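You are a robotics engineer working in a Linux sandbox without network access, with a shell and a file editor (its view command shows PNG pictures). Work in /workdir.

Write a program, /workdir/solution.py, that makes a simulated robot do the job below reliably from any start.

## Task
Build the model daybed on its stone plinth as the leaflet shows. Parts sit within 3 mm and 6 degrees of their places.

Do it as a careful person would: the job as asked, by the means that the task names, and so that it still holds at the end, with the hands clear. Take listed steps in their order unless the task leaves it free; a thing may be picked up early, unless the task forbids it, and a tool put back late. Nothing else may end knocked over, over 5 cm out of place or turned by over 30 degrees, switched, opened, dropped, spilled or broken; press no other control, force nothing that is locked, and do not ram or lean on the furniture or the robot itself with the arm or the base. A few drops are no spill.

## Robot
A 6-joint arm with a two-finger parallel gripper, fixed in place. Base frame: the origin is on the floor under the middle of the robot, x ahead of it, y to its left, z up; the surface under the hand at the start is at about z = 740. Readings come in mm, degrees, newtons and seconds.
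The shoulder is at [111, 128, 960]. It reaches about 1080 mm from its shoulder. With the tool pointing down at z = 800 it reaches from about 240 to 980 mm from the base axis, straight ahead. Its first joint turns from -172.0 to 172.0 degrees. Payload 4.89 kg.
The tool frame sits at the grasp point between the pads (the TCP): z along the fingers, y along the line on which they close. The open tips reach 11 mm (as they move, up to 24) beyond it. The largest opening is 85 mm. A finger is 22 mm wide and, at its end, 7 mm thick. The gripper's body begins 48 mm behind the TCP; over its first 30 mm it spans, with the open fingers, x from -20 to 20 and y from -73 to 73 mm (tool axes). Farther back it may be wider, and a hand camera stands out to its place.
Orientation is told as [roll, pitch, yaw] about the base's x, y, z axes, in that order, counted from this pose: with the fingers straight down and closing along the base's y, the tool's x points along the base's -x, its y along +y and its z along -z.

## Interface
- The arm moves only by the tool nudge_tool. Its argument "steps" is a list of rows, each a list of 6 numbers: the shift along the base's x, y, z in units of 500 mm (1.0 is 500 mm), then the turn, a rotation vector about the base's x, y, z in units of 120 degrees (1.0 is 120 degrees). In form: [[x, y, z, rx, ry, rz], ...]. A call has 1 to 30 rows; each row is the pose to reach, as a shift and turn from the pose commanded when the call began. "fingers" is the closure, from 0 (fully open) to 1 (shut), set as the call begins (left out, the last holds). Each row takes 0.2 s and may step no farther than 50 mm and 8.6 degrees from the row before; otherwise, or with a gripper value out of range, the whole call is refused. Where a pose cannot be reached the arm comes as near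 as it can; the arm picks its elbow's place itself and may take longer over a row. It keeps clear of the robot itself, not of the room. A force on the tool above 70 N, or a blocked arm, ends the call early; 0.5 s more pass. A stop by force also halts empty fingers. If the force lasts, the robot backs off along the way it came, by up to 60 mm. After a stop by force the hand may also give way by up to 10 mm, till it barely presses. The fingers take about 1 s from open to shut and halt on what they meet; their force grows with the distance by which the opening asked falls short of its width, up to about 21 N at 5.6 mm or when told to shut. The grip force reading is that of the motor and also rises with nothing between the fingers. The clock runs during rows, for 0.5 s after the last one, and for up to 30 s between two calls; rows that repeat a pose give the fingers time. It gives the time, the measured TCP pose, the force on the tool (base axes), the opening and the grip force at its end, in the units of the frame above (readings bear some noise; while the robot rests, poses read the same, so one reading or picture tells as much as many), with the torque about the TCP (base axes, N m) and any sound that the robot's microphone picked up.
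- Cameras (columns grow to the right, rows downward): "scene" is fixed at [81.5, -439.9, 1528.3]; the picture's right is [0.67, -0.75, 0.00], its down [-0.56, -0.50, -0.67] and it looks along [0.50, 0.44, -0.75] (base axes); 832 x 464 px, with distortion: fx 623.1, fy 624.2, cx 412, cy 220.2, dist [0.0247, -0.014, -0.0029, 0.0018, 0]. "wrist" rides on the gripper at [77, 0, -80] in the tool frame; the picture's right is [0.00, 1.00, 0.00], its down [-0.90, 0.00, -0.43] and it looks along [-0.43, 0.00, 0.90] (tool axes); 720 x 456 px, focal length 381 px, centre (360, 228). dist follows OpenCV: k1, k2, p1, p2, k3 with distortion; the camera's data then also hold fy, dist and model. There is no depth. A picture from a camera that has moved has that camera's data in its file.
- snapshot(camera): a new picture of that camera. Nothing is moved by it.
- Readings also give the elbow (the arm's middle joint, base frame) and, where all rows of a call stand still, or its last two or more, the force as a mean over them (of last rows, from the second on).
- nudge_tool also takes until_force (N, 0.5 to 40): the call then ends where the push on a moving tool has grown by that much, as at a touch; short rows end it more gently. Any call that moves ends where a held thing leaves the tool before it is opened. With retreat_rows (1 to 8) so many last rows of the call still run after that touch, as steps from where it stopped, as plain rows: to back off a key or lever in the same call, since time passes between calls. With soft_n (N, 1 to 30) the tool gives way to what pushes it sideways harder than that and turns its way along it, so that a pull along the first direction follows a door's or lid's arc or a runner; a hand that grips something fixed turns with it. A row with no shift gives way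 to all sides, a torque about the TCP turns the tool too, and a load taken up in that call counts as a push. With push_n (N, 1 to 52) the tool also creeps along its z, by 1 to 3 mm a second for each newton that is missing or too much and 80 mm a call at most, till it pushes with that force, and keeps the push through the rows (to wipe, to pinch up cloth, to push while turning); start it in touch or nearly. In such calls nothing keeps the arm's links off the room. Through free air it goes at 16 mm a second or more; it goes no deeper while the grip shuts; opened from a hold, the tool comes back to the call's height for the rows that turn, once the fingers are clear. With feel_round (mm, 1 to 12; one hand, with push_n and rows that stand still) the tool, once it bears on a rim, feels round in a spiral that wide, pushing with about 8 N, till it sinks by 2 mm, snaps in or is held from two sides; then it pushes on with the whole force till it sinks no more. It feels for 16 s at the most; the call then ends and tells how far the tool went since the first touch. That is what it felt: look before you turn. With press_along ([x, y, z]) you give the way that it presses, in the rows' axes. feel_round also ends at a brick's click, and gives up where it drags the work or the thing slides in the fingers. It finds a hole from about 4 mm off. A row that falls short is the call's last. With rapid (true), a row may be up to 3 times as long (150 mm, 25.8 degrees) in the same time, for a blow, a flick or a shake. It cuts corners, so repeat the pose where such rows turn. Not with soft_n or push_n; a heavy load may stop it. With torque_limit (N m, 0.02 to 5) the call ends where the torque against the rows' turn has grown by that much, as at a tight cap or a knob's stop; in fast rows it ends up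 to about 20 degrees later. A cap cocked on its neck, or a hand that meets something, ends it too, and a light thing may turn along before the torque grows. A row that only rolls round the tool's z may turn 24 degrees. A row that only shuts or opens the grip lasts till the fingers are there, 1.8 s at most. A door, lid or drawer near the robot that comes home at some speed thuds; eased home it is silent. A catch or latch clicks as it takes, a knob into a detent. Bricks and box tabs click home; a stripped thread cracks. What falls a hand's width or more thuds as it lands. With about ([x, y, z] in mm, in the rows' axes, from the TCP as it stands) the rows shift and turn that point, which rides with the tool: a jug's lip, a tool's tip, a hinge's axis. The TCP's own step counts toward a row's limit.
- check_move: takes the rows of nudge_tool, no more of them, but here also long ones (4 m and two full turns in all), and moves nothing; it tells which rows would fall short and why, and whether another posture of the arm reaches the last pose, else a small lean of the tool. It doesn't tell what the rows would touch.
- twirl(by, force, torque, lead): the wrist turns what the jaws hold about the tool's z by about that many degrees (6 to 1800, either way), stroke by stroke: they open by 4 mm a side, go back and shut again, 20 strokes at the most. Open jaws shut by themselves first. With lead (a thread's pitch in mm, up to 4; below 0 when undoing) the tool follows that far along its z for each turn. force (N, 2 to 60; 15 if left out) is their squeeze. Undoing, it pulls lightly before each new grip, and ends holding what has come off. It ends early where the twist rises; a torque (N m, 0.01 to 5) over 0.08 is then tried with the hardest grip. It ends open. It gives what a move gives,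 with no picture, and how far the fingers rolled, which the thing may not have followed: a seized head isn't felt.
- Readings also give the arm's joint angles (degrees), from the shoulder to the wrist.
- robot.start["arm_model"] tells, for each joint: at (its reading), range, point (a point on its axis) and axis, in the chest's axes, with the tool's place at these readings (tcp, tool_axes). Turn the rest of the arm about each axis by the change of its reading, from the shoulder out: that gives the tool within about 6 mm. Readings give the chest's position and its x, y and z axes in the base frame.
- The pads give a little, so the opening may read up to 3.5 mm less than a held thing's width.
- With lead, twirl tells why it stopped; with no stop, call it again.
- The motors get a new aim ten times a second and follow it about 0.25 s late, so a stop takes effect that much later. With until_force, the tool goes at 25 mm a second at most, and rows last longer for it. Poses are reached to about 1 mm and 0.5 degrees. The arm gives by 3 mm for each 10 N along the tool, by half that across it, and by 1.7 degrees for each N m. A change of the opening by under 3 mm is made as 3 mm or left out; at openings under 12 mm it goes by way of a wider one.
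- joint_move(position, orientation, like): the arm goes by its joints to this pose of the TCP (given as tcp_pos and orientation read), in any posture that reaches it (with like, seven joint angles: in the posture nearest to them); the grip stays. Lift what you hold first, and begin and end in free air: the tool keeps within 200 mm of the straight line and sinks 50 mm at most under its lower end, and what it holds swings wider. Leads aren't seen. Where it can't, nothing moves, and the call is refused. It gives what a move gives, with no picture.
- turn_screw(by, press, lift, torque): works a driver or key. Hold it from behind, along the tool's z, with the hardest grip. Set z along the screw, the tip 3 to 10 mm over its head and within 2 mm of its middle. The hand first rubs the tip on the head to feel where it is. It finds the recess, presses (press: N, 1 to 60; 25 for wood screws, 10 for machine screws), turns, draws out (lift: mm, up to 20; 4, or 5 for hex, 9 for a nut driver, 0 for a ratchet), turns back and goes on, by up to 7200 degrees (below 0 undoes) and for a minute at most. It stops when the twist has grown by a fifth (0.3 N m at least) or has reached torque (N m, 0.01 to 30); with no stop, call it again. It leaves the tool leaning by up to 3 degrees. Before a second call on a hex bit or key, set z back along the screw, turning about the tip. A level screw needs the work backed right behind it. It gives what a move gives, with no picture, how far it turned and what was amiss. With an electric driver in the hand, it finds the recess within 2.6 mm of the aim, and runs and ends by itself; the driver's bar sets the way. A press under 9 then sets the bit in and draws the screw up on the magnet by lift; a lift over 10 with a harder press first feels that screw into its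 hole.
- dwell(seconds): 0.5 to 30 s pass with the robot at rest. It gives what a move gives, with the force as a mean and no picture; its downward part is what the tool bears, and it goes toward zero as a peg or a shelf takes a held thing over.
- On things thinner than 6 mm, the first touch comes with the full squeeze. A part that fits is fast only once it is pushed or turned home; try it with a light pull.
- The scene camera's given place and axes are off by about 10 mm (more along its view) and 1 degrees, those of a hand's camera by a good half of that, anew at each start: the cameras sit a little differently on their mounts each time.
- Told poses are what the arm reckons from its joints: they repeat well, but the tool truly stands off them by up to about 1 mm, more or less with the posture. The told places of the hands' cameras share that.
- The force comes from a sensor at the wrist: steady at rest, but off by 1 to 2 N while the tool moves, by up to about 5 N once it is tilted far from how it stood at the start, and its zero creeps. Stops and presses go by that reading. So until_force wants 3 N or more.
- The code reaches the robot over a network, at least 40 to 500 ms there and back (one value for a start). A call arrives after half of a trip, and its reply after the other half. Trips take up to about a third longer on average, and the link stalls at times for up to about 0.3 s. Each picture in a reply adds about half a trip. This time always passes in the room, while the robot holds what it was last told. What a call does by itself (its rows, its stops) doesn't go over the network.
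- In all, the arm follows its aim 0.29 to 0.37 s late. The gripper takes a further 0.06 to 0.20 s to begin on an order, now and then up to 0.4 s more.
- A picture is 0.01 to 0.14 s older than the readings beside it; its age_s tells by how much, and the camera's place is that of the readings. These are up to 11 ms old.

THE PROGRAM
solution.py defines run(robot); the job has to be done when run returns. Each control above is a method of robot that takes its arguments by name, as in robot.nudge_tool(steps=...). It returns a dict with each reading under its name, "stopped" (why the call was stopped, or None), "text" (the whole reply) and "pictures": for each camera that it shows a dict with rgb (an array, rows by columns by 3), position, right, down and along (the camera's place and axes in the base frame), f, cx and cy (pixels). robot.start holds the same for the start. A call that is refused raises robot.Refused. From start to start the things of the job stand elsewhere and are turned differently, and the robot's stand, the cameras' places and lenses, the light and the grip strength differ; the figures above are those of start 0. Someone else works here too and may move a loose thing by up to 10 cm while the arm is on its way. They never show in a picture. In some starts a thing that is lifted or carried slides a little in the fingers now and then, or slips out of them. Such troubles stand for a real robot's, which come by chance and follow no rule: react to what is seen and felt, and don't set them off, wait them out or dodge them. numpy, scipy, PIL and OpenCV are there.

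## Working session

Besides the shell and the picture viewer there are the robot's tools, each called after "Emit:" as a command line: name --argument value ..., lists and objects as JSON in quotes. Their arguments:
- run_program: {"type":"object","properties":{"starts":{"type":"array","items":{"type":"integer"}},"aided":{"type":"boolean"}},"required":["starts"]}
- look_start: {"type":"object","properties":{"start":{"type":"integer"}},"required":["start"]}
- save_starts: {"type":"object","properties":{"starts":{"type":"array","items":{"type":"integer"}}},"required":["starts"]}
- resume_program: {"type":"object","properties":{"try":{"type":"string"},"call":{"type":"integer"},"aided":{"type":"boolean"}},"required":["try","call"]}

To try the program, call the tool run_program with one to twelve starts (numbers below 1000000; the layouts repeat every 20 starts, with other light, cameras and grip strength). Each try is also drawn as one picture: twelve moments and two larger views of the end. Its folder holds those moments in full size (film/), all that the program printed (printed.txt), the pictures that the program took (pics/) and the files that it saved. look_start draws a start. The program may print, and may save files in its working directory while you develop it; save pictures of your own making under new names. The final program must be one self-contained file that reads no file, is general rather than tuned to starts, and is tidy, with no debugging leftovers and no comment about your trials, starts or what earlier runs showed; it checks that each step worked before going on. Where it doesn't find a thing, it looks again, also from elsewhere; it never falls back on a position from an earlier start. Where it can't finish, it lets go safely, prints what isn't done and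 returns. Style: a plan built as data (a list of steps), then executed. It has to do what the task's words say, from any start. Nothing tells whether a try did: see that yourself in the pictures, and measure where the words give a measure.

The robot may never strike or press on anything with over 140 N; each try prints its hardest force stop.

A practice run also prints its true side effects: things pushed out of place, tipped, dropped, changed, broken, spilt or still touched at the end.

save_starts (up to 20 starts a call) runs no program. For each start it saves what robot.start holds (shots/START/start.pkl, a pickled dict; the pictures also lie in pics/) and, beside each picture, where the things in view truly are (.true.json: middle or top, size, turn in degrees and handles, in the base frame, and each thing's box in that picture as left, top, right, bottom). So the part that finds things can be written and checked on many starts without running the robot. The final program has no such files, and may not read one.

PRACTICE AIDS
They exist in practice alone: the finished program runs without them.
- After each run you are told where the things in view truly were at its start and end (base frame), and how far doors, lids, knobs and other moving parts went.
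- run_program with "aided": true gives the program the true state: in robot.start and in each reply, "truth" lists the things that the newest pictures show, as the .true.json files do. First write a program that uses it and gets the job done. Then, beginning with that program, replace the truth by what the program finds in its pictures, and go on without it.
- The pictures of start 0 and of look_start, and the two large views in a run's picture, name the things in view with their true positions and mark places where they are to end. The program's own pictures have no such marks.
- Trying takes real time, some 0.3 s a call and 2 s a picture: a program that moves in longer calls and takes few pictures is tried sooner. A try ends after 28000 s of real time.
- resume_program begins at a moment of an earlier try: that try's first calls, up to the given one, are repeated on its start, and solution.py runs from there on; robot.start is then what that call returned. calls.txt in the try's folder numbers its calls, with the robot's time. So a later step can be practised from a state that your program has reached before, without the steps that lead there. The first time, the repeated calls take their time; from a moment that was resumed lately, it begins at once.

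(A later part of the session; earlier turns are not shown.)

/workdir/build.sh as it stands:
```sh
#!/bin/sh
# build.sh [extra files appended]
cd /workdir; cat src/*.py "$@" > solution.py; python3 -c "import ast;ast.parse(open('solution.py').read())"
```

```bash
cd /workdir && cat src/k_hands.py src/l_job.py
```

```text
class Hands:
    """Takes things, puts them in and pushes them, checking each act."""

    def __init__(self, eyes):
        self.eyes, self.arm, self.room = eyes, eyes.arm, eyes.room
        self.move, self.hold, self.source, self.clearness = None, None, None, 0.0

    def rise(self, height, opening=None, way=Z):
        arm = self.arm
        start = shifted(arm.aim, min(height, 14) * way)
        return arm.follow(straight(arm.aim, start, 7) + straight(start, shifted(arm.aim, height * way), 30), opening)

    def trim(self, wanted):
        """Takes out what the joints' friction left of a move, arriving from above."""
        arm = self.arm
        aim = stepped(arm.aim, step_between(arm.pose, wanted))
        arm.follow(straight(arm.aim, shifted(aim, 3 * Z)) + [aim, aim])

    def lower(self, target, free, force=5.0):
        """Goes down to a pose, feeling its way for the last bit. Returns how far short it ends."""
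        arm, way = self.arm, way_out(target)
        above = shifted(target, min(free, (arm.pose - target)[:3, 3] @ way) * way)
        if apart(arm.pose, above)[0] > 1 and not arm.line(above, 25, rest=1):
            raise Moved('the hand was stopped on its way down', target[:3, 3])
        if np.linalg.norm(np.cross((above - arm.pose)[:3, 3], way)) > 0.9:
            self.trim(above)
        return self.press(target, force)

    def press(self, target, force):
        """Goes on down as far as a pose, or till it bears. Returns how far short that is, with the arm's give."""
        arm, way = self.arm, way_out(target)
        before = arm.force
        arm.line(shifted(arm.aim, (target - arm.pose)[:3, 3] @ way * way), 3.0, until_force=force)
        return (arm.pose - target)[:3, 3] @ way + GIVE * max((arm.force - before) @ way - 1.5, 0)

    def confirm(self, thing):
        """Checks from above that a thing is where it was believed to be, and refines its pose."""
        room, kind, views = self.room, thing.kind, [self.arm.look()]
        others = near_by(*thing.placed, room.solids(thing))
        T, score = refit(alone(kind.solid), [thing.pose] if kind.rail else kind.flips(thing.pose), views, SLIDING, others)
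        distance, angle = apart(T, thing.pose)
        log('    confirm', step_between(thing.pose, T)[:3], angle, score)  #DBG
        if score < room.least_likeness(thing):
            raise Moved(f'the {kind.name} is not where it was', thing.middle)
        thing.pose = T
        if distance > 3 or angle > 5:
            raise Trouble(f'the {kind.name} lies a little differently')

    def take(self, move):
        arm, thing, grip = self.arm, move.thing, move.grip
        way = way_out(thing.pose @ grip.tool)
        self.eyes.travel(shifted(thing.pose @ grip.tool, HOVER * way), move.take_gap)
        self.confirm(thing)
        target = thing.pose @ grip.tool
        tips = (carry(target, hand_skin(move.take_gap)) @ way).min()
        short = self.lower(target, (carry(thing.pose, thing.kind.solid.corners) @ way).max() - tips + 5)
        if short > 3:
            self.rise(HOVER, way=way)
            raise Moved(f'the fingers met something over the {thing.kind.name}', thing.middle)
        if arm.reply['stopped']:
            arm.line(shifted(arm.aim, 1.5 * way))
        arm.follow([arm.aim] * 2, 0)
        error = step_between(np.eye(4), inverse(arm.pose) @ target)
        log('    took', 'short', short, 'error', error[:3], 'gap', arm.gap, 'force', arm.force)  #DBG
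        self.move, self.source, thing.built = move, arm.pose, None
        self.hold = stepped(np.eye(4), error * (1, 0, 1, 0, 1, 0)) @ inverse(grip.tool)
        self.check_hold()
        self.rise(HOVER)
        self.check_hold()
        self.clearness = 0.6
        self.clearness = self.sight_held(arm.look(), 0.0)

    def check_hold(self):
        arm, move = self.arm, self.move
        if abs(arm.gap + 0.5 - move.grip.width) > 3:
            thing, self.move = move.thing, None
            thing.pose = arm.pose @ self.hold
            point = thing.middle
            log('  !lost', thing.kind.name, point, 'goal', move.goal[:3, 3], 'gap', arm.gap)  #DBG
            if np.linalg.norm((thing.pose - move.goal)[:2, 3]) < 15:
                thing.pose = move.goal
            else:
                self.room.things.remove(thing)
            if apart(arm.pose, self.source)[0] < 5:
                arm.follow([arm.aim] * 2, move.take_gap)
            self.rise(HOVER, move.take_gap, way_out(arm.pose))
            raise Moved(f'the {thing.kind.name} is not in the fingers', point)

    def sight_held(self, view, doubt=0.06):
        """Measures how the held thing sits between the pads.

        It may sink and tip there at any time. As the background can mislead, a change has to fit the
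        better the greater it is, and any other shift is only believed if it fits better by the `doubt`.
        """
        thing, grip, kind = self.move.thing, self.move.grip, self.move.thing.kind
        thing.pose = view.tool @ self.hold
        if kind.doubt == np.inf:
            return 0.0
        closing, doubt = view.tool[:3, 1], doubt + kind.doubt
        level = unit(np.cross(closing, -Z))
        tips = pose(carry(view.tool, tip_reach(grip.width) * Z), np.array([level, closing, np.cross(level, closing)]).T)
        group = [(kind.solid, inverse(tips) @ thing.pose)]
        others = near_by(BODY, view.tool, self.room.solids(thing), 60)
        axes = np.kron(np.eye(2), tips[:3, :3])
        sinking, shifting = (axes @ stiffness(*spread) @ axes.T for spread in (
            ((0.03, 0.03, 2), (0.02, 3, 0.02)), ((1.5, 0.5, 1.5), (0.4, 3, 0.4))))
        before = likeness(group, tips, [view], others)
        T, score = refit(group, [tips], [view], sinking, others)
        if score < self.clearness - 0.15:
            starts = [tips @ pose(sunk * Z, turn(Y, tipped)) for sunk in (0, 3, 7) for tipped in (0, -6, 6, -15, 15)]
            T, score = refit(group, starts, [view], sinking, others)
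        other, other_score = refit(group, [T], [view], shifting, others)
        if other_score > score + doubt:
            T, score = other, other_score
        log('    held', step_between(np.eye(4), inverse(tips) @ T) * (1, 1, 1, 57, 57, 57), before, score, other_score)  #DBG
        distance, angle = apart(tips, T)
        if kind.rail and grip.width < 10:
            T = pose(tips[:3, 3], T[:3, :3]) if angle > 3 else tips
        if score > max(before + doubt / 4 + 0.015 * max(distance + angle - 2, 0), LIKELY):
            self.hold = inverse(view.tool) @ T @ group[0][1]
        thing.pose = view.tool @ self.hold
        return max(score, before)

    def carry_to(self, goal):
        """Brings the held thing to a pose."""
        try:
            self.eyes.travel(goal @ inverse(self.hold), load=(self.move.thing, self.hold))
        finally:
            self.check_hold()

    def let_go(self, opening, height=HOVER):
        arm, thing = self.arm, self.move.thing
        thing.pose, self.move = arm.pose @ self.hold, None
        arm.follow([arm.aim] * 2, opening)
        self.rise(height, way=way_out(arm.pose))

    def set_down(self, goal, opening):
        """Stands the held thing on what is under this pose."""
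        way = way_out(goal @ inverse(self.hold))
        self.carry_to(shifted(goal, HOVER * way))
        self.sight_held(self.arm.look())
        short = self.lower(shifted(goal @ inverse(self.hold), -2 * way), 20, force=4.0) - 2
        log('    set down', short, self.arm.force)  #DBG
        self.let_go(opening)

    def line_up(self, seat, height, tolerance):
        """Brings the held thing to a height over its seat, by what the camera shows of both."""
        arm, thing = self.arm, self.move.thing
        corners = thing.kind.solid.corners
        for _ in range(4):
            view = arm.look()
            thing.pose = view.tool @ self.hold
            if not thing.kind.rail:
                self.sight_held(view)
            if not self.eyes.sight_model([view], thing):
                raise Moved('the plinth is not where it was', None)
            wanted = shifted(self.room.plinth @ seat, height * Z)
            miss = (carry(wanted, corners) - carry(arm.pose @ self.hold, corners))[corners[:, 2] < 18]
            log('    miss', np.abs(miss).max(0))  #DBG
            if np.linalg.norm(miss[:, :2], axis=1).max() < tolerance:
                break
            if apart(wanted @ inverse(self.hold), self.move.goal @ self.move.grip.tool)[1] > 20:
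                raise Trouble(f'the {thing.kind.name} has turned too far in the fingers')
            self.trim(wanted @ inverse(self.hold))
            self.check_hold()

    def approach(self, step, seat):
        """Brings the held thing over its seat. A rail is first looked at beside the model, against the table."""
        room, thing = self.room, self.move.thing
        goal = room.plinth @ seat
        clear = -room.close_up(goal[:3, 3], thing).headroom([goal], thing.kind.solid.skin(3.0), 6)[0]
        high = max(clear + 14, step.depth + 14, 24)
        if thing.kind.rail:
            self.carry_to(shifted(goal, high * Z + 35 * np.sign(seat[:3, 3] @ seat[:3, 1]) * goal[:3, 1]))
            self.sight_held(self.arm.look())
        self.carry_to(shifted(goal, high * Z))
        self.line_up(seat, high, 2.0)

    def try_seat(self, step, seat, beyond, nudge):
        """One go at lowering the held thing to a pose, or a little beyond it. Returns how far short it ends."""
        arm, room = self.arm, self.room
        low = max(step.depth + 4 + 3 * step.kind.rail - (seat[2, 3] - step.place[2]), 4)
        above = shifted(room.plinth @ seat, low * Z) @ inverse(self.hold)
        arm.line(above, 4.0, rest=1, until_force=6)
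        self.check_hold()
        if arm.pose[2, 3] > above[2, 3] + 2:
            log('    in: blocked', arm.pose[2, 3] - above[2, 3])  #DBG
            return low + arm.pose[2, 3] - above[2, 3]
        self.line_up(seat, low, 0.6 if step.depth else 1.0)
        if nudge.any():
            arm.line(shifted(arm.aim, nudge))
        short = self.press(shifted(room.plinth @ seat @ inverse(self.hold), -beyond * Z), 9.0 if step.firm else 4.0) - beyond
        log('    in', 'short', short, 'force', arm.force, 'at', step_between(room.plinth @ seat, arm.pose @ self.hold) * (1, 1, 1, 57, 57, 57))  #DBG
        self.check_hold()
        return short

    def enter(self, step, seat, beyond):
        """Lowers the held thing to a pose in the plinth's frame, feeling for the way in if it must."""
        for attempt in range(6 if step.depth else 2):
            short = self.try_seat(step, seat, beyond, (attempt > 1) * heading(90 * attempt))
            if short < step.slack:
                return short
            self.rise(max(step.depth + 8 - self.move.drop - short, 8))
            if not step.kind.rail:
                self.sight_held(self.arm.look())
            elif attempt % 2:
                self.approach(step, shifted(seat, -self.move.drop * Z))
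        raise Moved(f'the {step.name} does not go in', self.move.goal[:3, 3])

    def slide(self, way):
        """Moves the held thing along till it meets something."""
        self.arm.line(shifted(self.arm.aim, way), 0.8, until_force=3.5)
        log('    slid', (inverse(self.room.plinth) @ self.arm.pose @ self.hold)[:3, 3], self.arm.force, bool(self.arm.reply['stopped']))  #DBG
        self.check_hold()

    def tuck_in(self, step, seat):
        """Dips the held pad's far end into the frame and up against it, so that the other end clears the rim.

        Returns that other end, in the pad's frame.
        """
        arm, half = self.arm, step.kind.solid.high[0]
        held_at = inverse(self.hold)[0, 3]
        lead = -np.copysign(1, held_at)
        end = pose(lead * half * X)
        tipped = end @ pose(R=turn(Y, lead * np.degrees(4.8 / (half + abs(held_at))))) @ inverse(end)
        self.enter(step, shifted(seat @ pose((-2.5 * lead, 0, 1)) @ tipped, -step.aside * Y), 0.0)
        self.slide(4.5 * lead * (self.room.plinth @ seat)[:3, 0])
        if step.aside:
            arm.line(arm.aim @ self.hold @ inverse(tipped) @ inverse(self.hold), 2.0, rest=1, until_force=5)
            self.slide(1.6 * step.aside * self.room.plinth[:3, 1])
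        return -lead * (half - 14) * X

    def put_in(self, step):
        """Lowers the held thing into its seat and lets go."""
        room, move = self.room, self.move
        thing, seat = move.thing, inverse(room.plinth) @ move.goal
        self.approach(step, seat)
        spot = np.zeros(3) if step.kind.rail else carry(inverse(self.hold), tip_reach(12) * Z)
        if step.tucked:
            spot = self.tuck_in(step, seat)
        elif self.enter(step, shifted(seat, move.drop * Z), 0.0 if move.drop else 3.0) < 1.5 and not step.kind.rail:
            spot = None
        unsure = spot is not None and step.depth
        self.let_go(move.leave_gap, 25 if unsure else HOVER)
        thing.pose, thing.built = room.plinth @ seat, step
        if unsure and self.press_home(thing, carry(thing.pose, spot)) > 3:
            raise Moved(f'the {step.name} stands proud', thing.middle, thing)

    def press_home(self, thing, spot):
        """Presses on a part with the shut finger tips. Returns how much too high it stands there."""
        tool = shifted(self.arm.aim, spot - carry(self.arm.aim, tip_reach(12) * Z))
        top = around(spot, 6, 1.0).relief([thing.placed]).max()
        tool = shifted(tool, (top - carry(tool, hand_skin(0))[:, 2].min()) * Z)
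        self.arm.line(shifted(tool, 20 * Z), rest=5, opening=0)
        short = self.lower(shifted(tool, -3 * Z), 12, force=7.0) - 3
        log('    pressed', short, self.arm.force)  #DBG
        self.rise(HOVER)
        return short

    def shove(self, thing, start, end, there):
        arm = self.arm
        offset = inverse(thing.pose) @ start
        self.eyes.travel(shifted(start, HOVER * Z), 70)
        way = (end - start)[:3, 3]
        if self.lower(thing.pose @ offset, 22, force=4.0) < 2.5:
            arm.line(shifted(arm.aim, way), 5.0, until_force=10)
            arm.line(shifted(arm.aim, -4 * unit(way)))
            thing.pose = there
        self.rise(HOVER)
        self.eyes.look_again(thing.middle)


class Builder:
    """Works through the plan, and deals with what goes wrong."""

    def __init__(self, robot):
        self.arm = Arm(robot)
        self.eyes = Eyes(self.arm)
        self.hands, self.room = Hands(self.eyes), self.eyes.room

    def persist(self, act, *arguments):
        """Repeats an act till it says that it is done."""
        trouble = None
        for _ in range(TRIES):
            try:
                if trouble:
                    self.recover(trouble)
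                trouble = None
                if act(*arguments) is not False:
                    return
            except Trouble as caught:
                print('Trying again:', caught)
                trouble = caught
        raise trouble or Trouble('it cannot be brought into a good position')

    def recover(self, trouble):
        self.put_back()
        if isinstance(trouble, Moved):
            if trouble.point is None:
                self.eyes.find_model()
            else:
                self.eyes.look_again(trouble.point, trouble.suspect)

    def put_back(self):
        hands = self.hands
        if hands.move:
            hands.rise(30)
            hands.set_down(hands.source @ hands.hold, hands.move.take_gap)

    def mount(self, step):
        """One go at a step. False if it only made ready for the next go."""
        room, kin = self.room, self.arm.kin
        if not room.open_steps([step]):
            return True
        self.eyes.hunt(step.kind)
        goals, move = step.kind.twins(room.seat_of(step)), None
        inside = [thing for thing in room.loose() if near_by(step.kind.solid, goals[0], [thing.placed], 1)]
        for thing in inside:
            if thing.kind is step.kind and room.in_place(step, thing.pose):
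                thing.built = step
                return True
        if len(inside) > sum(thing.kind is step.kind for thing in inside[:1]) and self.park(inside):
            return False
        things = room.loose(step.kind)
        things = [thing for thing in things if thing in inside] or list(filter(room.on_plinth, things)) or things
        if not things:
            raise Trouble(f'no {step.name} is to be seen')
        for thing in things:
            move = plan_move(kin, room, thing, goals, step.drops, limit=move.cost if move else np.inf) or move
        log('STEP', step.name, step.place, move and describe(move))  #DBG
        if (move is None or move.cost > 1.5 + 0.4 * move.drop) and self.shove_clear(step, things, goals, move):
            return False
        if move is None:
            if not self.park(self.hindrances(step, things, goals)):
                raise Moved(f'there is no way to take the {step.name}', things[0].middle)
            return False
        self.hands.take(move)
        self.hands.put_in(step)
        self.inspect(move.thing)
        return bool(move.thing.built)

    def shove_clear(self, step, things, goals, move):
        """Pushes a part into the clear, if it can then be taken much better."""
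        room, kin = self.room, self.arm.kin
        for thing in [move.thing] if move else things:
            shove = plan_shove(kin, room, thing)
            if shove and plan_move(kin, room, Thing(thing.kind, shove[2]), goals, step.drops, [thing],
                                   move.cost - 1 if move else np.inf):
                log('  shove')  #DBG
                self.hands.shove(thing, *shove)
                return True
        return False

    def hindrances(self, step, things, goals):
        """What might be put aside so that a step can be done: its own parts, or others that are in the way."""
        room, kin, later = self.room, self.arm.kin, PLAN[PLAN.index(step) + 1:]
        ideal = [Thing(step.kind, resting(step.kind.solid, turn(Z, yaw), spot))
                 for spot in room.free_spots(things[0], 1) for yaw in (0, 120)]
        if any(plan_move(kin, room, thing, goals, step.drops, things) for thing in ideal):
            yield from things
        places = [thing.placed for thing in things] + [(step.kind.solid, goals[0])]
        others = [other for other in room.things if other not in things and other.built in (None, *later)
                  and near_by(*other.placed, places, 70)]
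        yield from (other for other in others for thing in things
                    if plan_move(kin, room, thing, goals, step.drops, [other]))
        yield from (other for other in others for thing in things if plan_parking(kin, room, thing, [other])
                    and not plan_parking(kin, room, thing))
        yield from sorted(others, key=lambda other: -later.index(other.built) if other.built else -len(later))

    def park(self, things):
        """Puts aside the first of some things that can be taken. False if there is none."""
        for thing in things:
            parking = plan_parking(self.arm.kin, self.room, thing)
            if parking:
                log('  park', thing.kind.name, describe(parking))  #DBG
                self.hands.take(parking)
                self.hands.set_down(shifted(parking.goal, parking.drop * Z), parking.leave_gap)
                self.eyes.look_again(thing.middle)
                return True
        return False

    def inspect(self, thing):
        """Checks that a part that was let go lies in its place; in doubt it is looked at from all sides."""
        room, group, views = self.room, alone(thing.kind.solid), [self.arm.look()]
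        self.eyes.sight_model(views)
        others = near_by(*thing.placed, room.solids(thing))
        T, score = refit(group, [thing.pose], views, SEATED, others)
        log('    inspect', step_between(thing.pose, T) * (1, 1, 1, 57, 57, 57), likeness(group, thing.pose, views, others), score)  #DBG
        if score < (FAINT if thing.kind.rail else LIKELY) or not room.in_place(thing.built, T):
            self.eyes.look_again(thing.middle, thing)
        elif score > SURE:
            thing.pose = T

    def advance(self):
        """Does the first step that is open; with none left, looks the model over. True if all is well."""
        steps = self.room.open_steps(PLAN)
        if steps:
            self.persist(self.mount, steps[0])
            return False
        self.persist(self.eyes.look_again, self.room.plinth[:3, 3])
        return not self.room.open_steps(PLAN)

    def build(self):
        try:
            for act in (self.eyes.find_plinth, self.eyes.find_bench, self.eyes.survey):
                self.persist(act)
            if not any(self.advance() for _ in range(len(PLAN) + TRIES)):
                raise Trouble('parts keep leaving their places')
        except Trouble as trouble:
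            print(f'Giving up: {trouble}. Not put in:', ', '.join(step.name for step in self.room.open_steps(PLAN)))
            self.put_back()
        self.hands.rise(HOVER)


def run(robot):
    Builder(robot).build()
```

```bash
cd /workdir && ./build.sh w/dbg.py && python3 -c "import solution" && cat w/lg.sh w/t3.py w/t11.py w/rv.py; rm -f log.txt state.pkl
```

```text
#!/bin/sh
# lg.sh run from to pattern
awk -v a=${2:-0} -v b=${3:-99999} '$1>=a && $1<=b' runs/$1*/log.txt | grep -v 'changed by as much' | grep -E "${4:-.}" | sed 's/  */ /g; s/\[ /[/g; s/^ //' | cut -c1-${5:-140}
exec(open('/workdir/w/dev.py').read())
def room_of(st,flip=1):
    tr=truth_of(st); start=pickle.load(open(f'/workdir/shots/{st}/start.pkl','rb')); kin=Kinematics(start)
    p=tr[0]; room=Room(pose((*p['centre'][:2],TABLE),turn(Z,p['yaw'])))
    b=[t for t in tr if 'backrest' in t['name']][0]; S=room.bench=pose((*b['centre'][:2],TABLE),turn(Z,b['yaw']))
    room.holders=[(h,S) for h in HOLDERS]; room.clutter=[(WALLS,S),(OTHER_KIT,S),(LEAFLET,S@pose((-50,50,0))),(LEAFLET,S@pose((730,38,0)))]
    for t in tr[1:]:
        k=[k for k in KINDS.values() if k.name.split()[-1] in t['name'] and k.name.split()[0] in t['name']][0]
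        R=turn(Z,t['yaw']+90*(k.name=='bolster'))@turn(Y if k.name=='leg' else X,flip*t['tilt'])
        T=pose(t['centre']-R@k.solid.middle,R)
        low=carry(T,k.solid.corners)[:,2].min()
        if low<TABLE+1.2: T=shifted(T,(TABLE-low)*Z)
        room.things.append(Thing(k,T))
    return room,kin
def desc(m):
    a,b=m.thing.pose@m.grip.tool,m.goal@m.grip.tool
    tip=m.grip.tool[:3,3]+tip_reach(m.grip.width)*m.grip.tool[:3,2]
    return f"{m.cost:.1f} w{m.grip.width:.0f} tip{tip.round().astype(int).tolist()} tilt {slope(-a[:3,2]):.0f}/{slope(-b[:3,2]):.0f} gaps {m.take_gap}/{m.leave_gap} drop {m.drop}"
if __name__=='__main__':
  for st in map(int,sys.argv[2:]):
    room,kin=room_of(st); t0=time.time(); print('==',st)
    for step in PLAN:
        goals=step.kind.twins(room.plinth@step.seat)
        loose=room.loose(step.kind)
        if not loose:
            room.things.append(Thing(step.kind,goals[0],step)); continue
        moves=[m for t in loose if (m:=plan_move(kin,room,t,goals,step.drops))]
        if moves:
            m=min(moves,key=lambda m:m.cost); th=m.thing
            if m.cost>float(sys.argv[1]): print('  ',step.name,desc(m))
        else:
            th=loose[0]; m=plan_parking(kin,room,th)
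            print('  ',step.name,'NO MOVE',th.middle.round(),round(slope(th.pose[:3,2])),'park:',m and (desc(m),round(slope(m.goal[:3,2]))), 'shove', (s:=plan_shove(kin,room,th)) and (round(slope(-s[0][:3,2])),apart(s[0],s[1])[0].round()))
        th.pose=goals[0]; th.built=step
    print('   time',round(time.time()-t0))
exec(open('/workdir/w/t3.py').read().split("if __name__")[0])
rng=np.random.default_rng(1)
for name in ('backrest','armrest','long apron'):
    t0=time.time(); k=KINDS[name]; print(name,len(grips_of(k,False)),len(grips_of(k,True)),round(time.time()-t0,1))
for st in map(int,sys.argv[1:]):
    print('==',st)
    for name,rolls in (('long apron',(71,180)),('backrest',(90,)),('armrest',(90,-90))):
        room,kin=room_of(st); k=KINDS[name]; step=[s for s in PLAN if s.name==name][-1]
        if room.plinth[:3,1]@room.bench[:3,1]<0: room.plinth=room.plinth@pose(R=turn(Z,180))
        later=[s.kind for s in PLAN[PLAN.index(step)+1:]]
        room.things=[t for t in room.things if t.kind in later and t.kind is not k]+[Thing(s.kind,room.plinth@s.seat,s) for s in PLAN[:PLAN.index(step)]]
        for roll in rolls:
            th=Thing(k,room.bench@RACKED[name][0]); spot=room.free_spots(th)[0]
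            th.pose=resting(k.solid,turn(Z,rng.uniform(0,360))@turn(X,roll),spot); room.things.append(th)
            t0=time.time(); m=plan_parking(kin,room,th)
            out=f'{name} {roll}: '
            if m:
                L=inverse(room.bench)@m.goal; out+=desc(m)+f' at {L[:3,3].round()} slope {slope(L[:3,2]):.0f}'
                if k.rail:
                    e=min(LEDGES,key=lambda e:np.linalg.norm((e-L)[:2,3])); th.pose=room.bench@e@pose(R=turn(Y,20))@inverse(e)@L
                    th.pose=shifted(th.pose,(TABLE-carry(th.pose,k.solid.corners)[:,2].min())*th.pose[:3,2]/th.pose[2,2])
                    m2=plan_move(kin,room,th,k.twins(room.seat_of(step)),step.drops); out+=' -> '+(desc(m2) if m2 else 'NONE')
            print(' ',out,'%.1fs'%(time.time()-t0)); room.things.remove(th)
exec(open('/workdir/w/dev.py').read())
class Run:
    def __init__(s,name):
        s.dir=sorted(glob.glob(f'/workdir/runs/{name}*'))[-1]; s.S={}
        f=open(s.dir+'/state.pkl','rb')
        while True:
            try: d=pickle.load(f); s.S[d['n']]=d
            except Exception: break
        s.pics=sorted(glob.glob(s.dir+'/pics/*_wrist.png'),key=lambda p:int(os.path.basename(p).split('_')[0]))
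        s.cam=Camera(s.S[1]['tint']); s.cam.seat=s.S[max(s.S)]['seat']
    def view(s,n):
        d=s.S[n]; off=len(s.pics)-len(s.S)
        return mkview(dict(told=d['told'],gap=d['gap'],rgb=cv2.imread(s.pics[n-1+max(off,0)])[:,:,::-1].copy()),s.cam)
    def things(s,n): return [Thing(KINDS[k],T,None if b is None else PLAN[b]) for k,T,b in s.S[n]['things']]
    def room(s,n):
        d=s.S[n]; r=Room(d['plinth']); r.bench=S=d['bench']; r.things=s.things(n)
        r.holders=[(h,S) for h in HOLDERS]; r.clutter=[(WALLS,S),(OTHER_KIT,S),(LEAFLET,S@pose((-50,50,0)))]
        return r
    def img(s,n,draw=True,crop=None,k=1):
        v=s.view(n); d=s.S[n]; im=cv2.resize(gam(v.rgb[:,:,::-1]),None,fx=k,fy=k,interpolation=cv2.INTER_CUBIC)
        items=[t.placed for t in s.things(n)]+([(PLINTH,d['plinth'])] if d['plinth'] is not None else [])
        if d['held']:
            nm,H=d['held'][:2]; T=v.tool@H
            c=[i for i,t in enumerate(s.things(n)) if t.kind.name==nm and not t.built]
            items=[(KINDS[nm].solid,T)]+[it for i,it in enumerate(items) if not(i in c and np.linalg.norm(it[1][:3,3]-T[:3,3])<30)]
        for i,it in enumerate(items if draw else []):
            e=seen_edges(*it,v,[o for o in items if o is not it],4/k)
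            if e is not None:
                for p in e.uv: cv2.circle(im,tuple(int(round(((a+.5)*k-.5)*16)) for a in p),12,(255,255,0) if d['held'] and i==0 else (0,255,0),-1,cv2.LINE_AA,4)
        if crop: im=im[crop[1]*k:crop[3]*k,crop[0]*k:crop[2]*k].copy()
        cv2.putText(im,'#%d'%n,(3,14),0,.5,(255,255,255))
        return im
if __name__=='__main__':
    import argparse
    a=argparse.ArgumentParser(); a.add_argument('run'); a.add_argument('n',type=int,nargs='+'); a.add_argument('-c',type=int,nargs=4); a.add_argument('-k',type=int,default=1); a.add_argument('-w',type=int,default=2); a.add_argument('-p',action='store_true')
    a=a.parse_args(); R=Run(a.run)
    montage([R.img(n,not a.p,a.c,a.k) for n in a.n],a.w)
```

Emit:
run_program --starts '[0,14]'

```text
start 0: the program ran to its end; ended at 904 s after 463 calls; force stops 0; side effects: none; picture: runs/014_start0/film.png
truly, at the start (base frame, mm): stone plinth middle [574.0, 81.0, 748.0], turned -91.0 degrees; model leg middle [697.0, -79.0, 770.0], turned 59.0 degrees; model leg middle [596.0, -344.0, 770.0], turned -73.0 degrees; model leg middle [818.0, -234.0, 770.0], turned -10.0 degrees; model leg middle [423.0, 185.0, 770.0], turned -143.0 degrees; short apron middle [561.0, -242.0, 751.0], turned -1.0 degrees; long apron middle [700.0, 83.0, 756.0], turned -90.0 degrees; short apron middle [815.0, -142.0, 761.0], turned -90.0 degrees; long apron middle [750.0, 83.0, 756.0], turned -90.0 degrees; seat frame middle [604.0, 307.0, 746.0], turned -5.0 degrees; yellow model pad middle [653.0, 415.0, 746.0], turned 3.0 degrees; red model pad middle [608.0, 500.0, 746.0], turned 1.0 degrees; model backrest middle [805.0, 83.0, 764.0], turned -90.0 degrees; model armrest middle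 [555.0, -166.0, 760.0], turned 0.0 degrees; model armrest middle [555.0, -212.0, 760.0], turned 0.0 degrees; model bolster middle [676.0, -182.0, 747.0], turned -48.0 degrees
truly, at the end (base frame, mm): stone plinth middle [574.0, 81.0, 748.0], turned -91.0 degrees; model leg middle [531.0, 185.0, 776.0], turned 89.0 degrees; model leg middle [616.0, -24.0, 776.0], turned 179.0 degrees; model leg middle [526.0, -22.0, 776.0], turned 178.0 degrees; short apron middle [571.0, -24.0, 785.0], turned -1.0 degrees; long apron middle [529.0, 81.0, 785.0], turned 89.0 degrees; seat frame middle [574.0, 80.0, 802.0], turned -91.0 degrees; yellow model pad middle [555.0, 80.0, 810.0], turned -91.0 degrees; red model pad middle [592.0, 79.0, 810.0], turned -91.0 degrees; model backrest middle [621.0, 79.0, 820.0], turned -91.0 degrees; model armrest middle [567.0, -26.0, 816.0], turned -1.0 degrees; model armrest middle [571.0, 186.0, 816.0], turned -1.0 degrees; model bolster middle [575.0, 166.0, 823.0], turned -91.0 degrees; model cushion middle [575.0, 131.0, 823.0], turned -92.0 degrees; model bolster middle [573.0, -7.0, 823.0], turned 88.0 degrees; model cushion middle [573.0, 29.0, 823.0], turned -91.0 degrees

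start 14: the program ran to its end; ended at 791 s after 444 calls; force stops 0; side effects: none; picture: runs/014_start14/film.png
truly, at the start (base frame, mm): stone plinth middle [633.0, 52.0, 748.0], turned -90.0 degrees; model leg middle [926.0, -234.0, 770.0], turned 118.0 degrees; model leg middle [650.0, -109.0, 770.0], turned 4.0 degrees; model leg middle [417.0, -38.0, 770.0], turned 29.0 degrees; model leg middle [694.0, -333.0, 770.0], turned 172.0 degrees; short apron middle [815.0, -192.0, 761.0], turned -90.0 degrees; long apron middle [836.0, 273.0, 751.0], turned -106.0 degrees; short apron middle [912.0, -284.0, 751.0], turned -165.0 degrees; long apron middle [800.0, 33.0, 756.0], turned -90.0 degrees; seat frame middle [644.0, 258.0, 746.0], turned 0.0 degrees; yellow model pad middle [662.0, 373.0, 746.0], turned -1.0 degrees; red model pad middle [612.0, 438.0, 746.0], turned 3.0 degrees; model backrest middle [855.0, 33.0, 764.0], turned -90.0 degrees; model armrest middle [605.0, -216.0, 760.0], turned 0.0 degrees; model armrest middle [605.0, -262.0, 760.0], turned 0.0 degrees; model bolster middle [702.0, -233.0, 747.0], turned -131.0 degrees
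truly, at the end (base frame, mm): stone plinth middle [633.0, 52.0, 748.0], turned -90.0 degrees; model leg middle [679.0, -52.0, 776.0], turned 0.0 degrees; model leg middle [587.0, 156.0, 776.0], turned 0.0 degrees; model leg middle [589.0, -52.0, 776.0], turned 90.0 degrees; short apron middle [632.0, 156.0, 785.0], turned 180.0 degrees; short apron middle [633.0, -52.0, 785.0], turned 180.0 degrees; seat frame middle [633.0, 51.0, 802.0], turned -90.0 degrees; yellow model pad middle [614.0, 52.0, 810.0], turned 90.0 degrees; red model pad middle [651.0, 51.0, 810.0], turned -90.0 degrees; model backrest middle [681.0, 51.0, 820.0], turned -90.0 degrees; model armrest middle [628.0, -55.0, 816.0], turned 0.0 degrees; model armrest middle [628.0, 158.0, 816.0], turned 0.0 degrees; model bolster middle [633.0, -34.0, 823.0], turned -90.0 degrees; model cushion middle [634.0, 100.0, 823.0], turned -91.0 degrees; model bolster middle [634.0, 137.0, 823.0], turned 90.0 degrees; model cushion middle [633.0, 0.0, 823.0], turned -1.0 degrees
```

```bash
cd /workdir; for r in 014_start0 014_start14; do echo == $r; cat runs/$r/printed.txt; w/lg.sh $r 0 9999 'STEP|PRINT|inspect|pressed|stopped|park|shove|set down|!|seated|missing' 150; done
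```

```text
== 014_start0
92.2 #028 missing []
92.2 #028 STEP leg (-104.00 -45.00 6) from [697. -79. 771.] cost 0.1 w18 tip[4, 0, 19] tilt 0/0 gaps 36/30 drop 0.0
147.8 #033 inspect [0.02 0. 0.15 0.04 0.02 -0.14] 0.98 0.98
147.8 #033 STEP leg (-104.00 45.00 6) from [817. -234. 771.] cost 0.1 w18 tip[0, 4, 19] tilt 0/0 gaps 36/30 drop 0.0
182.6 #038 inspect [0.04 0.15 0.17 0.14 0.02 -0.46] 0.97 0.98
182.6 #038 STEP leg (104.00 -45.00 6) from [423. 185. 771.] cost 0.1 w18 tip[0, 4, 19] tilt 0/0 gaps 36/30 drop 0.0
212.6 #043 inspect [-0.11 -0.02 0.08 -0.1 0.08 0.09] 0.99 0.98
212.6 #043 STEP leg (104.00 45.00 6) from [596. -344. 771.] cost 0.5 w18 tip[8, 0, 19] tilt 0/0 gaps 36/30 drop 0.0
248.8 #048 inspect [-0.06 0. -0.03 0.09 0.04 0.45] 1.01 1.01
248.8 #048 STEP short apron (-104.40 0 34) from [815. -142. 761.] cost 0.1 w18 tip[0, 0, 9] tilt 0/0 gaps 36/30 drop 0.0
277.8 #053 inspect [0.34 0.04 -0.23 -0.11 0.49 -0.24] 0.92 0.98
277.8 #053 STEP short apron (104.40 0 34) None
277.8 #053 park short apron from [561. -242. 751.] cost 1.4 w70 tip[0, 2, 18] tilt 0/0 gaps 85/82 drop 0
309.8 #056 set down -1.44 [1.8 -1. 1.8]
327.8 #060 missing []
327.8 #060 STEP short apron (104.40 0 34) from [381. -159. 751.] cost 0.1 w18 tip[0, 0, 9] tilt 0/0 gaps 36/30 drop 0.0
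353.9 #065 inspect [0.47 0.02 -0.03 0.02 0.5 0.06] 0.92 1.01
353.9 #065 STEP long apron (0 -45.60 34) from [750. 83. 756.] cost 0.5 w18 tip[40, 0, 11] tilt 0/0 gaps 36/30 drop 0.0
389.6 #071 inspect [0.13 -0.6 -0.2 0. -0.01 -0.16] 0.88 0.90
389.6 #071 STEP long apron (0 45.60 34) from [700. 83. 756.] cost 0.5 w18 tip[40, 0, 11] tilt 0/0 gaps 36/30 drop 0.0
438.4 #078 pressed -0.06 [0.3 -1.1 0.9]
440.3 #079 inspect [-0.47 -0.41 0.15 -0.2 0.01 0.28] 0.89 0.91
440.3 #079 STEP seat frame (0 0 56) from [604. 306. 746.] cost 0.2 w14 tip[0, 0, 2] tilt 0/0 gaps 32/26 drop 0.0
482.6 #087 inspect [0.07 -0.07 0. -0.05 0.06 0.03] 0.84 0.85
482.6 #087 STEP yellow pad (0 -19.30 64) from [653. 414. 746.] cost 0.4 w37 tip[-30, 0, 6] tilt 0/0 gaps 55/49 drop 0.0
522.8 #091 pressed -0.47 [0.9 -0.7 1.4]
524.6 #092 inspect [-0.07 -2.64 -0.27 -0.32 -0.03 -0.03] 0.90 0.88
540.0 #096 seated 0.92 [-0.06 -0.52 -0.58 -0. -0. 0. ]
540.0 #096 missing []
540.0 #096 STEP red pad (0 18.60 64) None
540.0 #096 shove
574.7 #100 missing []
574.7 #100 STEP red pad (0 18.60 64) from [610. 454. 746.] cost 2.8 w37 tip[-30, 0, 8] tilt 0/0 gaps 55/49 drop 5.8
620.2 #107 pressed -0.37 [0.9 -0.2 0.7]
622.1 #108 inspect [0.08 -1.01 0.1 0.22 0.13 0.01] 0.66 0.65
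622.1 #108 STEP bolster (-86 0 76) from [675. -182. 748.] cost 0.1 w16 tip[0, 0, 3] tilt 0/0 gaps 34/28 drop 0.0
652.2 #113 inspect [-0.47 0.24 -0.26 -0.1 0.49 0.22] 0.51 0.60
652.2 #113 STEP bolster (86 0 76) from [453. -273. 748.] cost 0.1 w16 tip[0, 0, 3] tilt 0/0 gaps 34/28 drop 0.0
679.6 #118 inspect [0.62 -0.54 -0.23 -0.05 0.65 -0.06] 0.49 0.60
679.6 #118 STEP low table (0 0 76) from [424. 18. 752.] cost 0.3 w46 tip[0, 0, 12] tilt 0/0 gaps 64/58 drop 0.0
705.9 #123 inspect [0.34 -0.27 -0.78 0.02 0.7 -0.14] 0.55 0.62
705.9 #123 STEP cushion (-50 0 76) from [654. -275. 747.] cost 0.1 w36 tip[0, 0, 3] tilt 0/0 gaps 54/48 drop 0.0
735.4 #128 inspect [-0.02 -0.05 0.19 0.04 -0.1 -1.06] 0.59 0.60
735.4 #128 STEP cushion (50 0 76) from [730. -263. 747.] cost 0.1 w36 tip[0, 0, 3] tilt 0/0 gaps 54/48 drop 0.0
763.8 #133 inspect [0.25 -0.32 -0.16 -0.07 -0.05 0.04] 0.45 0.49
763.8 #133 STEP backrest (0 47 58) from [804. 83. 764.] cost 0.4 w8 tip[45, 0, 29] tilt 0/0 gaps 26/20 drop 0.0
797.4 #138 pressed -0.17 [0. -0.7 0.8]
799.2 #139 inspect [0.22 0.39 0.38 0.21 0.04 0.18] 0.51 0.51
799.2 #139 STEP armrest (-106 -5 58) from [556. -212. 760.] cost 2.5 w8 tip[0, 0, 30] tilt 0/0 gaps 26/20 drop 5.5
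845.5 #147 pressed -0.30 [-0.7 -0.1 1.2]
847.3 #148 inspect [0.67 0.19 -0.03 0.11 -0.12 0.1 ] 0.44 0.47
847.3 #148 STEP armrest (106 -5 58) from [556. -166. 760.] cost 2.5 w8 tip[0, 0, 30] tilt 0/0 gaps 26/20 drop 5.5
879.3 #153 pressed -0.12 [0.4 0.6 1.2]
881.1 #154 inspect [0.7 -0.36 -0.06 -0.02 0.21 -0.18] 0.32 0.40
897.6 #158 seated 0.60 [0.14 -0.47 -0.3 -0. 0. -0.44]
897.6 #158 seated 0.68 [-0.32 -0.37 0.19 0. -0. 0.05]
897.6 #158 seated 0.50 [0.69 -0.97 -0.33 -0. 0. -0.38]
897.6 #158 seated 0.53 [-0.33 -1.37 -1.14 -0. -0. 0.52]
897.6 #158 seated 0.67 [0.06 0.67 -1.01 0. -0. -0.85]
897.6 #158 missing []
== 014_start14
82.3 #028 missing []
82.3 #028 STEP leg (-104.00 -45.00 6) from [417. -38. 771.] cost 0.1 w18 tip[0, 4, 19] tilt 0/0 gaps 36/30 drop 0.0
142.4 #035 inspect [0.03 -0.47 -0.75 0.09 -0.04 -0.11] 0.80 0.83
142.4 #035 STEP leg (-104.00 45.00 6) from [650. -110. 771.] cost 0.1 w18 tip[0, 4, 19] tilt 0/0 gaps 36/30 drop 0.0
174.4 #041 inspect [-0.19 0.02 -0.25 -0.11 -0.06 0.61] 0.76 0.78
174.4 #041 STEP leg (104.00 -45.00 6) from [694. -334. 771.] cost 0.1 w18 tip[-4, 0, 19] tilt 0/0 gaps 36/30 drop 0.0
204.4 #047 inspect [-0. -0.47 -0.7 0.1 -0.14 0. ] 0.78 0.83
204.4 #047 STEP leg (104.00 45.00 6) from [925. -235. 771.] cost 0.5 w18 tip[-8, 0, 19] tilt 0/0 gaps 36/30 drop 0.0
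237.4 #054 inspect [0.03 -0.83 -1.11 -0.19 -0.08 -0.5 ] 0.77 0.85
237.4 #054 STEP short apron (-104.40 0 34) from [815. -192. 760.] cost 0.1 w18 tip[0, 0, 9] tilt 0/0 gaps 36/30 drop 0.0
270.6 #059 inspect [0.46 -0.07 -1.19 0.13 0.36 -0.16] 0.86 0.97
270.6 #059 STEP short apron (104.40 0 34) from [912. -284. 751.] cost 0.3 w18 tip[-22, 0, 15] tilt 0/0 gaps 36/30 drop 0.0
294.8 #064 inspect [-0.17 -0.01 -0.59 -0.1 0.16 0.03] 0.86 0.92
294.8 #064 STEP long apron (0 -45.60 34) from [800. 33. 756.] cost 0.5 w18 tip[40, 0, 11] tilt 0/0 gaps 36/30 drop 0.0
326.2 #069 inspect [-0.07 -0.02 -1.27 0.19 0.03 -0.05] 0.86 0.88
326.2 #069 STEP long apron (0 45.60 34) from [836. 273. 751.] cost 0.5 w18 tip[40, 0, 15] tilt 0/0 gaps 36/30 drop 0.0
353.4 #074 inspect [-0.02 0.08 -1.24 -0.31 -0.01 -0.04] 0.93 0.96
353.4 #074 STEP seat frame (0 0 56) from [644. 257. 746.] cost 0.2 w14 tip[0, 0, 2] tilt 0/0 gaps 32/26 drop 0.0
386.0 #079 inspect [0.16 -0.01 -0.32 -0.04 0.16 0.01] 0.77 0.79
386.0 #079 STEP yellow pad (0 -19.30 64) from [661. 373. 746.] cost 0.4 w37 tip[-30, 0, 6] tilt 0/0 gaps 55/49 drop 0.0
426.1 #084 pressed 0.58 [-0.6 -0.5 5.9]
427.8 #085 inspect [-0.25 2.36 0.1 -0.1 -0.08 0.01] 0.78 0.79
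445.2 #089 seated 0.90 [-0.16 0.76 -0.17 0. -0. 0.07]
445.2 #089 missing []
445.2 #089 STEP red pad (0 18.60 64) None
445.2 #089 shove
477.1 #093 missing []
477.1 #093 STEP red pad (0 18.60 64) from [616. 392. 746.] cost 2.8 w37 tip[-30, 0, 8] tilt 0/0 gaps 55/49 drop 5.8
517.4 #100 pressed 0.82 [-0.3 0.2 6.7]
519.1 #101 inspect [-0.08 -0. -0.18 -0.19 -0.1 -0.05] 0.63 0.60
519.1 #101 STEP bolster (-86 0 76) from [474. -340. 748.] cost 0.1 w16 tip[0, 0, 3] tilt 0/0 gaps 34/28 drop 0.0
547.6 #106 inspect [0.93 -0.1 -0.62 -0.13 0.9 -0.14] 0.48 0.54
547.6 #106 STEP bolster (86 0 76) from [701. -234. 748.] cost 0.1 w16 tip[0, 0, 3] tilt 0/0 gaps 34/28 drop 0.0
570.3 #111 inspect [0.22 0.36 -0.36 -0.11 0.82 0.13] 0.45 0.50
570.3 #111 STEP low table (0 0 76) from [633. -343. 752.] cost 0.3 w46 tip[0, 0, 16] tilt 0/0 gaps 64/58 drop 0.0
597.0 #116 inspect [-0.61 -0.33 -1.21 -0.3 0.72 -0.07] 0.35 0.65
597.0 #116 STEP cushion (-50 0 76) from [773. -343. 747.] cost 0.1 w36 tip[0, 0, 3] tilt 0/0 gaps 54/48 drop 0.0
624.0 #121 inspect [-0.07 -0.16 -0.15 -0.08 0.21 -0.84] 0.46 0.47
624.0 #121 STEP cushion (50 0 76) from [423. -206. 747.] cost 0.1 w36 tip[0, 0, 3] tilt 0/0 gaps 54/48 drop 0.0
648.5 #126 inspect [0.04 -0.41 0.34 -0.19 -0.4 1.48] 0.34 0.46
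648.5 #126 STEP backrest (0 47 58) from [854. 32. 764.] cost 0.3 w8 tip[45, 0, 24] tilt 0/0 gaps 26/20 drop 0.0
684.8 #133 pressed 0.05 [0.5 -0.5 1.6]
686.5 #134 inspect [0.14 0.07 0.32 0.43 0.18 -0.07] 0.46 0.49
686.5 #134 STEP armrest (-106 -5 58) from [605. -262. 760.] cost 2.5 w8 tip[0, 0, 30] tilt 0/0 gaps 26/20 drop 5.5
730.0 #142 pressed -0.28 [0.3 -0.3 0.9]
731.7 #143 inspect [0.77 0.13 -0.06 0.14 -0.11 0.19] 0.41 0.42
731.7 #143 STEP armrest (106 -5 58) from [605. -216. 760.] cost 2.5 w8 tip[0, 0, 30] tilt 0/0 gaps 26/20 drop 5.5
768.4 #151 pressed -0.15 [1.2 -0.7 1.5]
770.1 #152 inspect [0.22 -0.45 -0.3 0.08 -0.05 -0.14] 0.33 0.40
785.3 #156 seated 0.45 [-0.62 -0.5 -0.66 0. 0. -0.16]
785.3 #156 seated 0.64 [0.18 0.22 -0.47 -0. -0. -0.03]
785.3 #156 seated 0.44 [0.82 -0.94 0.04 0. 0. -0.31]
785.3 #156 seated 0.45 [0.57 -1.27 -1.08 0. -0. -1.58]
785.3 #156 seated 0.48 [-0.27 -1.46 -1.17 -0. -0. -0.13]
785.3 #156 missing []
```

View /workdir/runs/014_start0/film.png

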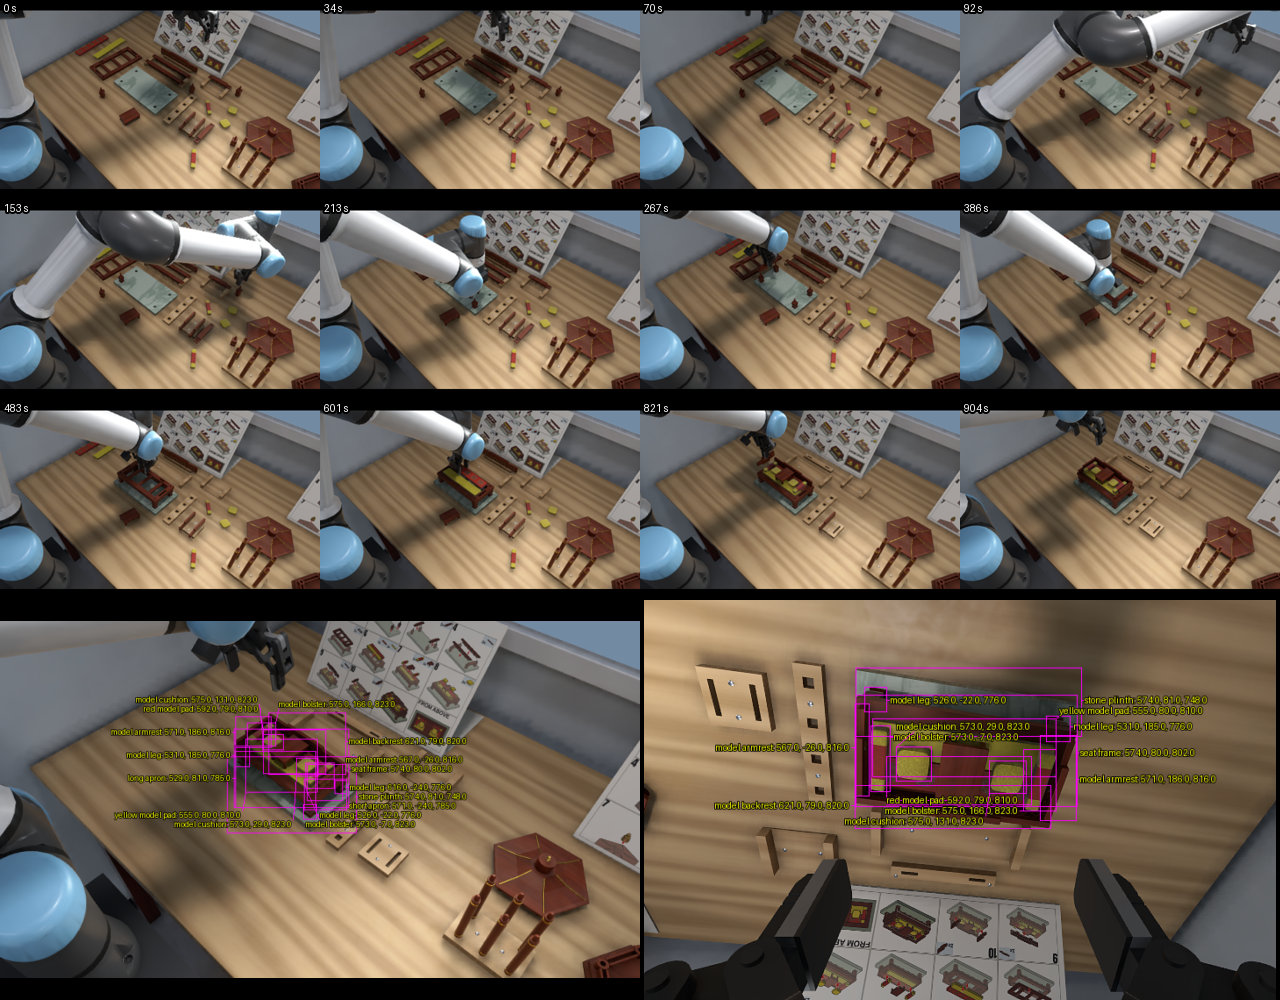

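```bash
cd /workdir && ls runs/014_start0 runs/014_start0/film; ls runs/014_start0/pics | tail -5; du -sh runs; df -h /workdir | tail -1; cat w/dev.py | head -60
```

```text
runs/014_start0:
calls.txt
film
film.png
log.txt
pics
printed.txt
solution.py
state.pkl

runs/014_start0/film:
00_0s.png
01_34s.png
02_70s.png
03_92s.png
04_153s.png
05_213s.png
06_267s.png
07_386s.png
08_483s.png
09_601s.png
10_821s.png
11_904s.png
507_wrist.png
509_wrist.json
509_wrist.png
511_wrist.json
511_wrist.png
1.2G	runs
/dev/vda        252G  2.7G   79G   4% /
import glob,os,pickle,sys,json,time
_here=os.path.dirname(os.path.abspath(__file__)) if '__file__' in globals() else '/workdir/w'
_src=''.join(open(f).read() for f in sorted(glob.glob('/workdir/src/*.py')))
open('/tmp/lib_all.py','w').write(_src)
exec(compile(_src,'/tmp/lib_all.py','exec'),globals())
np.set_printoptions(precision=2,suppress=True,linewidth=160)
def gam(im,g=0.7): return (255*(np.clip(im,0,255)/255.)**g).astype(np.uint8)
def montage(ims,cols,path='/workdir/w/a.png'):
    h=max(i.shape[0] for i in ims); w=max(i.shape[1] for i in ims)
    ims=[cv2.copyMakeBorder(i,0,h-i.shape[0],0,w-i.shape[1],0) for i in ims]
    while len(ims)%cols: ims.append(ims[0]*0)
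    cv2.imwrite(path,np.vstack([np.hstack(ims[i:i+cols]) for i in range(0,len(ims),cols)]))
def overlay(view,items,size=480,pad=12,draw=True):
    """items: list of (solid,T); crop round the first"""
    s,T=items[0]
    uv,_=view.project(carry(T,s.corners)); lo=uv.min(0)-pad; hi=uv.max(0)+pad
    lo=np.maximum(lo,0); hi=np.minimum(hi,view.size)
    if (hi<=lo+4).any(): return np.zeros((size,size,3),np.uint8)
    k=size/max(hi-lo)
    M=np.array([[k,0,-lo[0]*k],[0,k,-lo[1]*k]])
    im=cv2.warpAffine(gam(view.rgb[:,:,::-1]),M,tuple(int(v) for v in (hi-lo)*k),flags=cv2.INTER_CUBIC)
    for s,T in items if draw else []:
        e=seen_edges(s,T,view)
        if e is None: continue
        for p,o in zip(e.uv,e.outline):
            cv2.circle(im,tuple(int(round(v*16)) for v in (p-lo)*k),14,(0,255,0) if o else (255,200,0),-1,cv2.LINE_AA,4)
    return im
def ortho(view,T,x,y,k=10,grid=5):
    """the plane z=0 of T, k px per mm"""
    gx,gy=np.meshgrid(np.arange(x[0],x[1],1/k),np.arange(y[1],y[0],-1/k))
    uv,_=view.project(carry(T,np.c_[gx.ravel(),gy.ravel(),0*gx.ravel()]))
    uv=uv.reshape(*gx.shape,2).astype(np.float32)
    im=gam(cv2.remap(np.ascontiguousarray(view.rgb[:,:,::-1]),uv[...,0],uv[...,1],cv2.INTER_CUBIC),0.55)
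    for a in np.arange(np.ceil(x[0]/grid)*grid,x[1],grid):
        for b in np.arange(np.ceil(y[0]/grid)*grid,y[1],grid):
            cv2.circle(im,(int(round((a-x[0])*k)),int(round((y[1]-b)*k))),1,(0,255,0) if a and b else (255,0,0),-1)
        if a%(2*grid)==0: cv2.putText(im,'%d'%a,(int((a-x[0])*k)-8,im.shape[0]-3),0,.35,(255,255,255))
    for b in np.arange(np.ceil(y[0]/grid)*grid,y[1],grid):
        if b%(2*grid)==0: cv2.putText(im,'%d'%b,(0,int((y[1]-b)*k)+4),0,.35,(255,255,255))
    return im
def mkview(d,cam):
    T=d['told']; v=View(dict(rgb=d['rgb'],position=T[:3,3],right=T[:3,0],down=T[:3,1],along=T[:3,2],f=380.8,cx=360.,cy=228.),cam,d['gap']); return v
def loadrun(name,P):
    L=pickle.load(open(glob.glob(f'/workdir/runs/{name}*/log.pkl')[0],'rb'))
    cam=Camera(table_chroma(L[0][1]['rgb'])); D={}
    for t,d in L: D.setdefault(t,[]).append(mkview(d,cam) if 'told' in d else d)
    P,r=calibrate(cam,D['cal'],P,(14,10,8,4,3,2,2))
    print('cal',P[:3,3],cam.seat[:3,3],np.degrees(rotation_vector(cam.seat[:3,:3])),r)
    for k in D:
        for v in D[k]:
            if isinstance(v,View): v.mask_hand()
    return D,cam,P
def loadlog(pat):
    L=pickle.load(open(sorted(glob.glob(f'/workdir/runs/{pat}/log.pkl'))[-1],'rb')); D={}; cam=None
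    for t,d in L:
        if isinstance(d,dict) and 'png' in d:
            d['rgb']=cv2.imdecode(d['png'],1)
            cam=cam or Camera(table_chroma(d['rgb']))
            D.setdefault(t,[]).append(mkview(d,cam))
        else: D[t]=d
```

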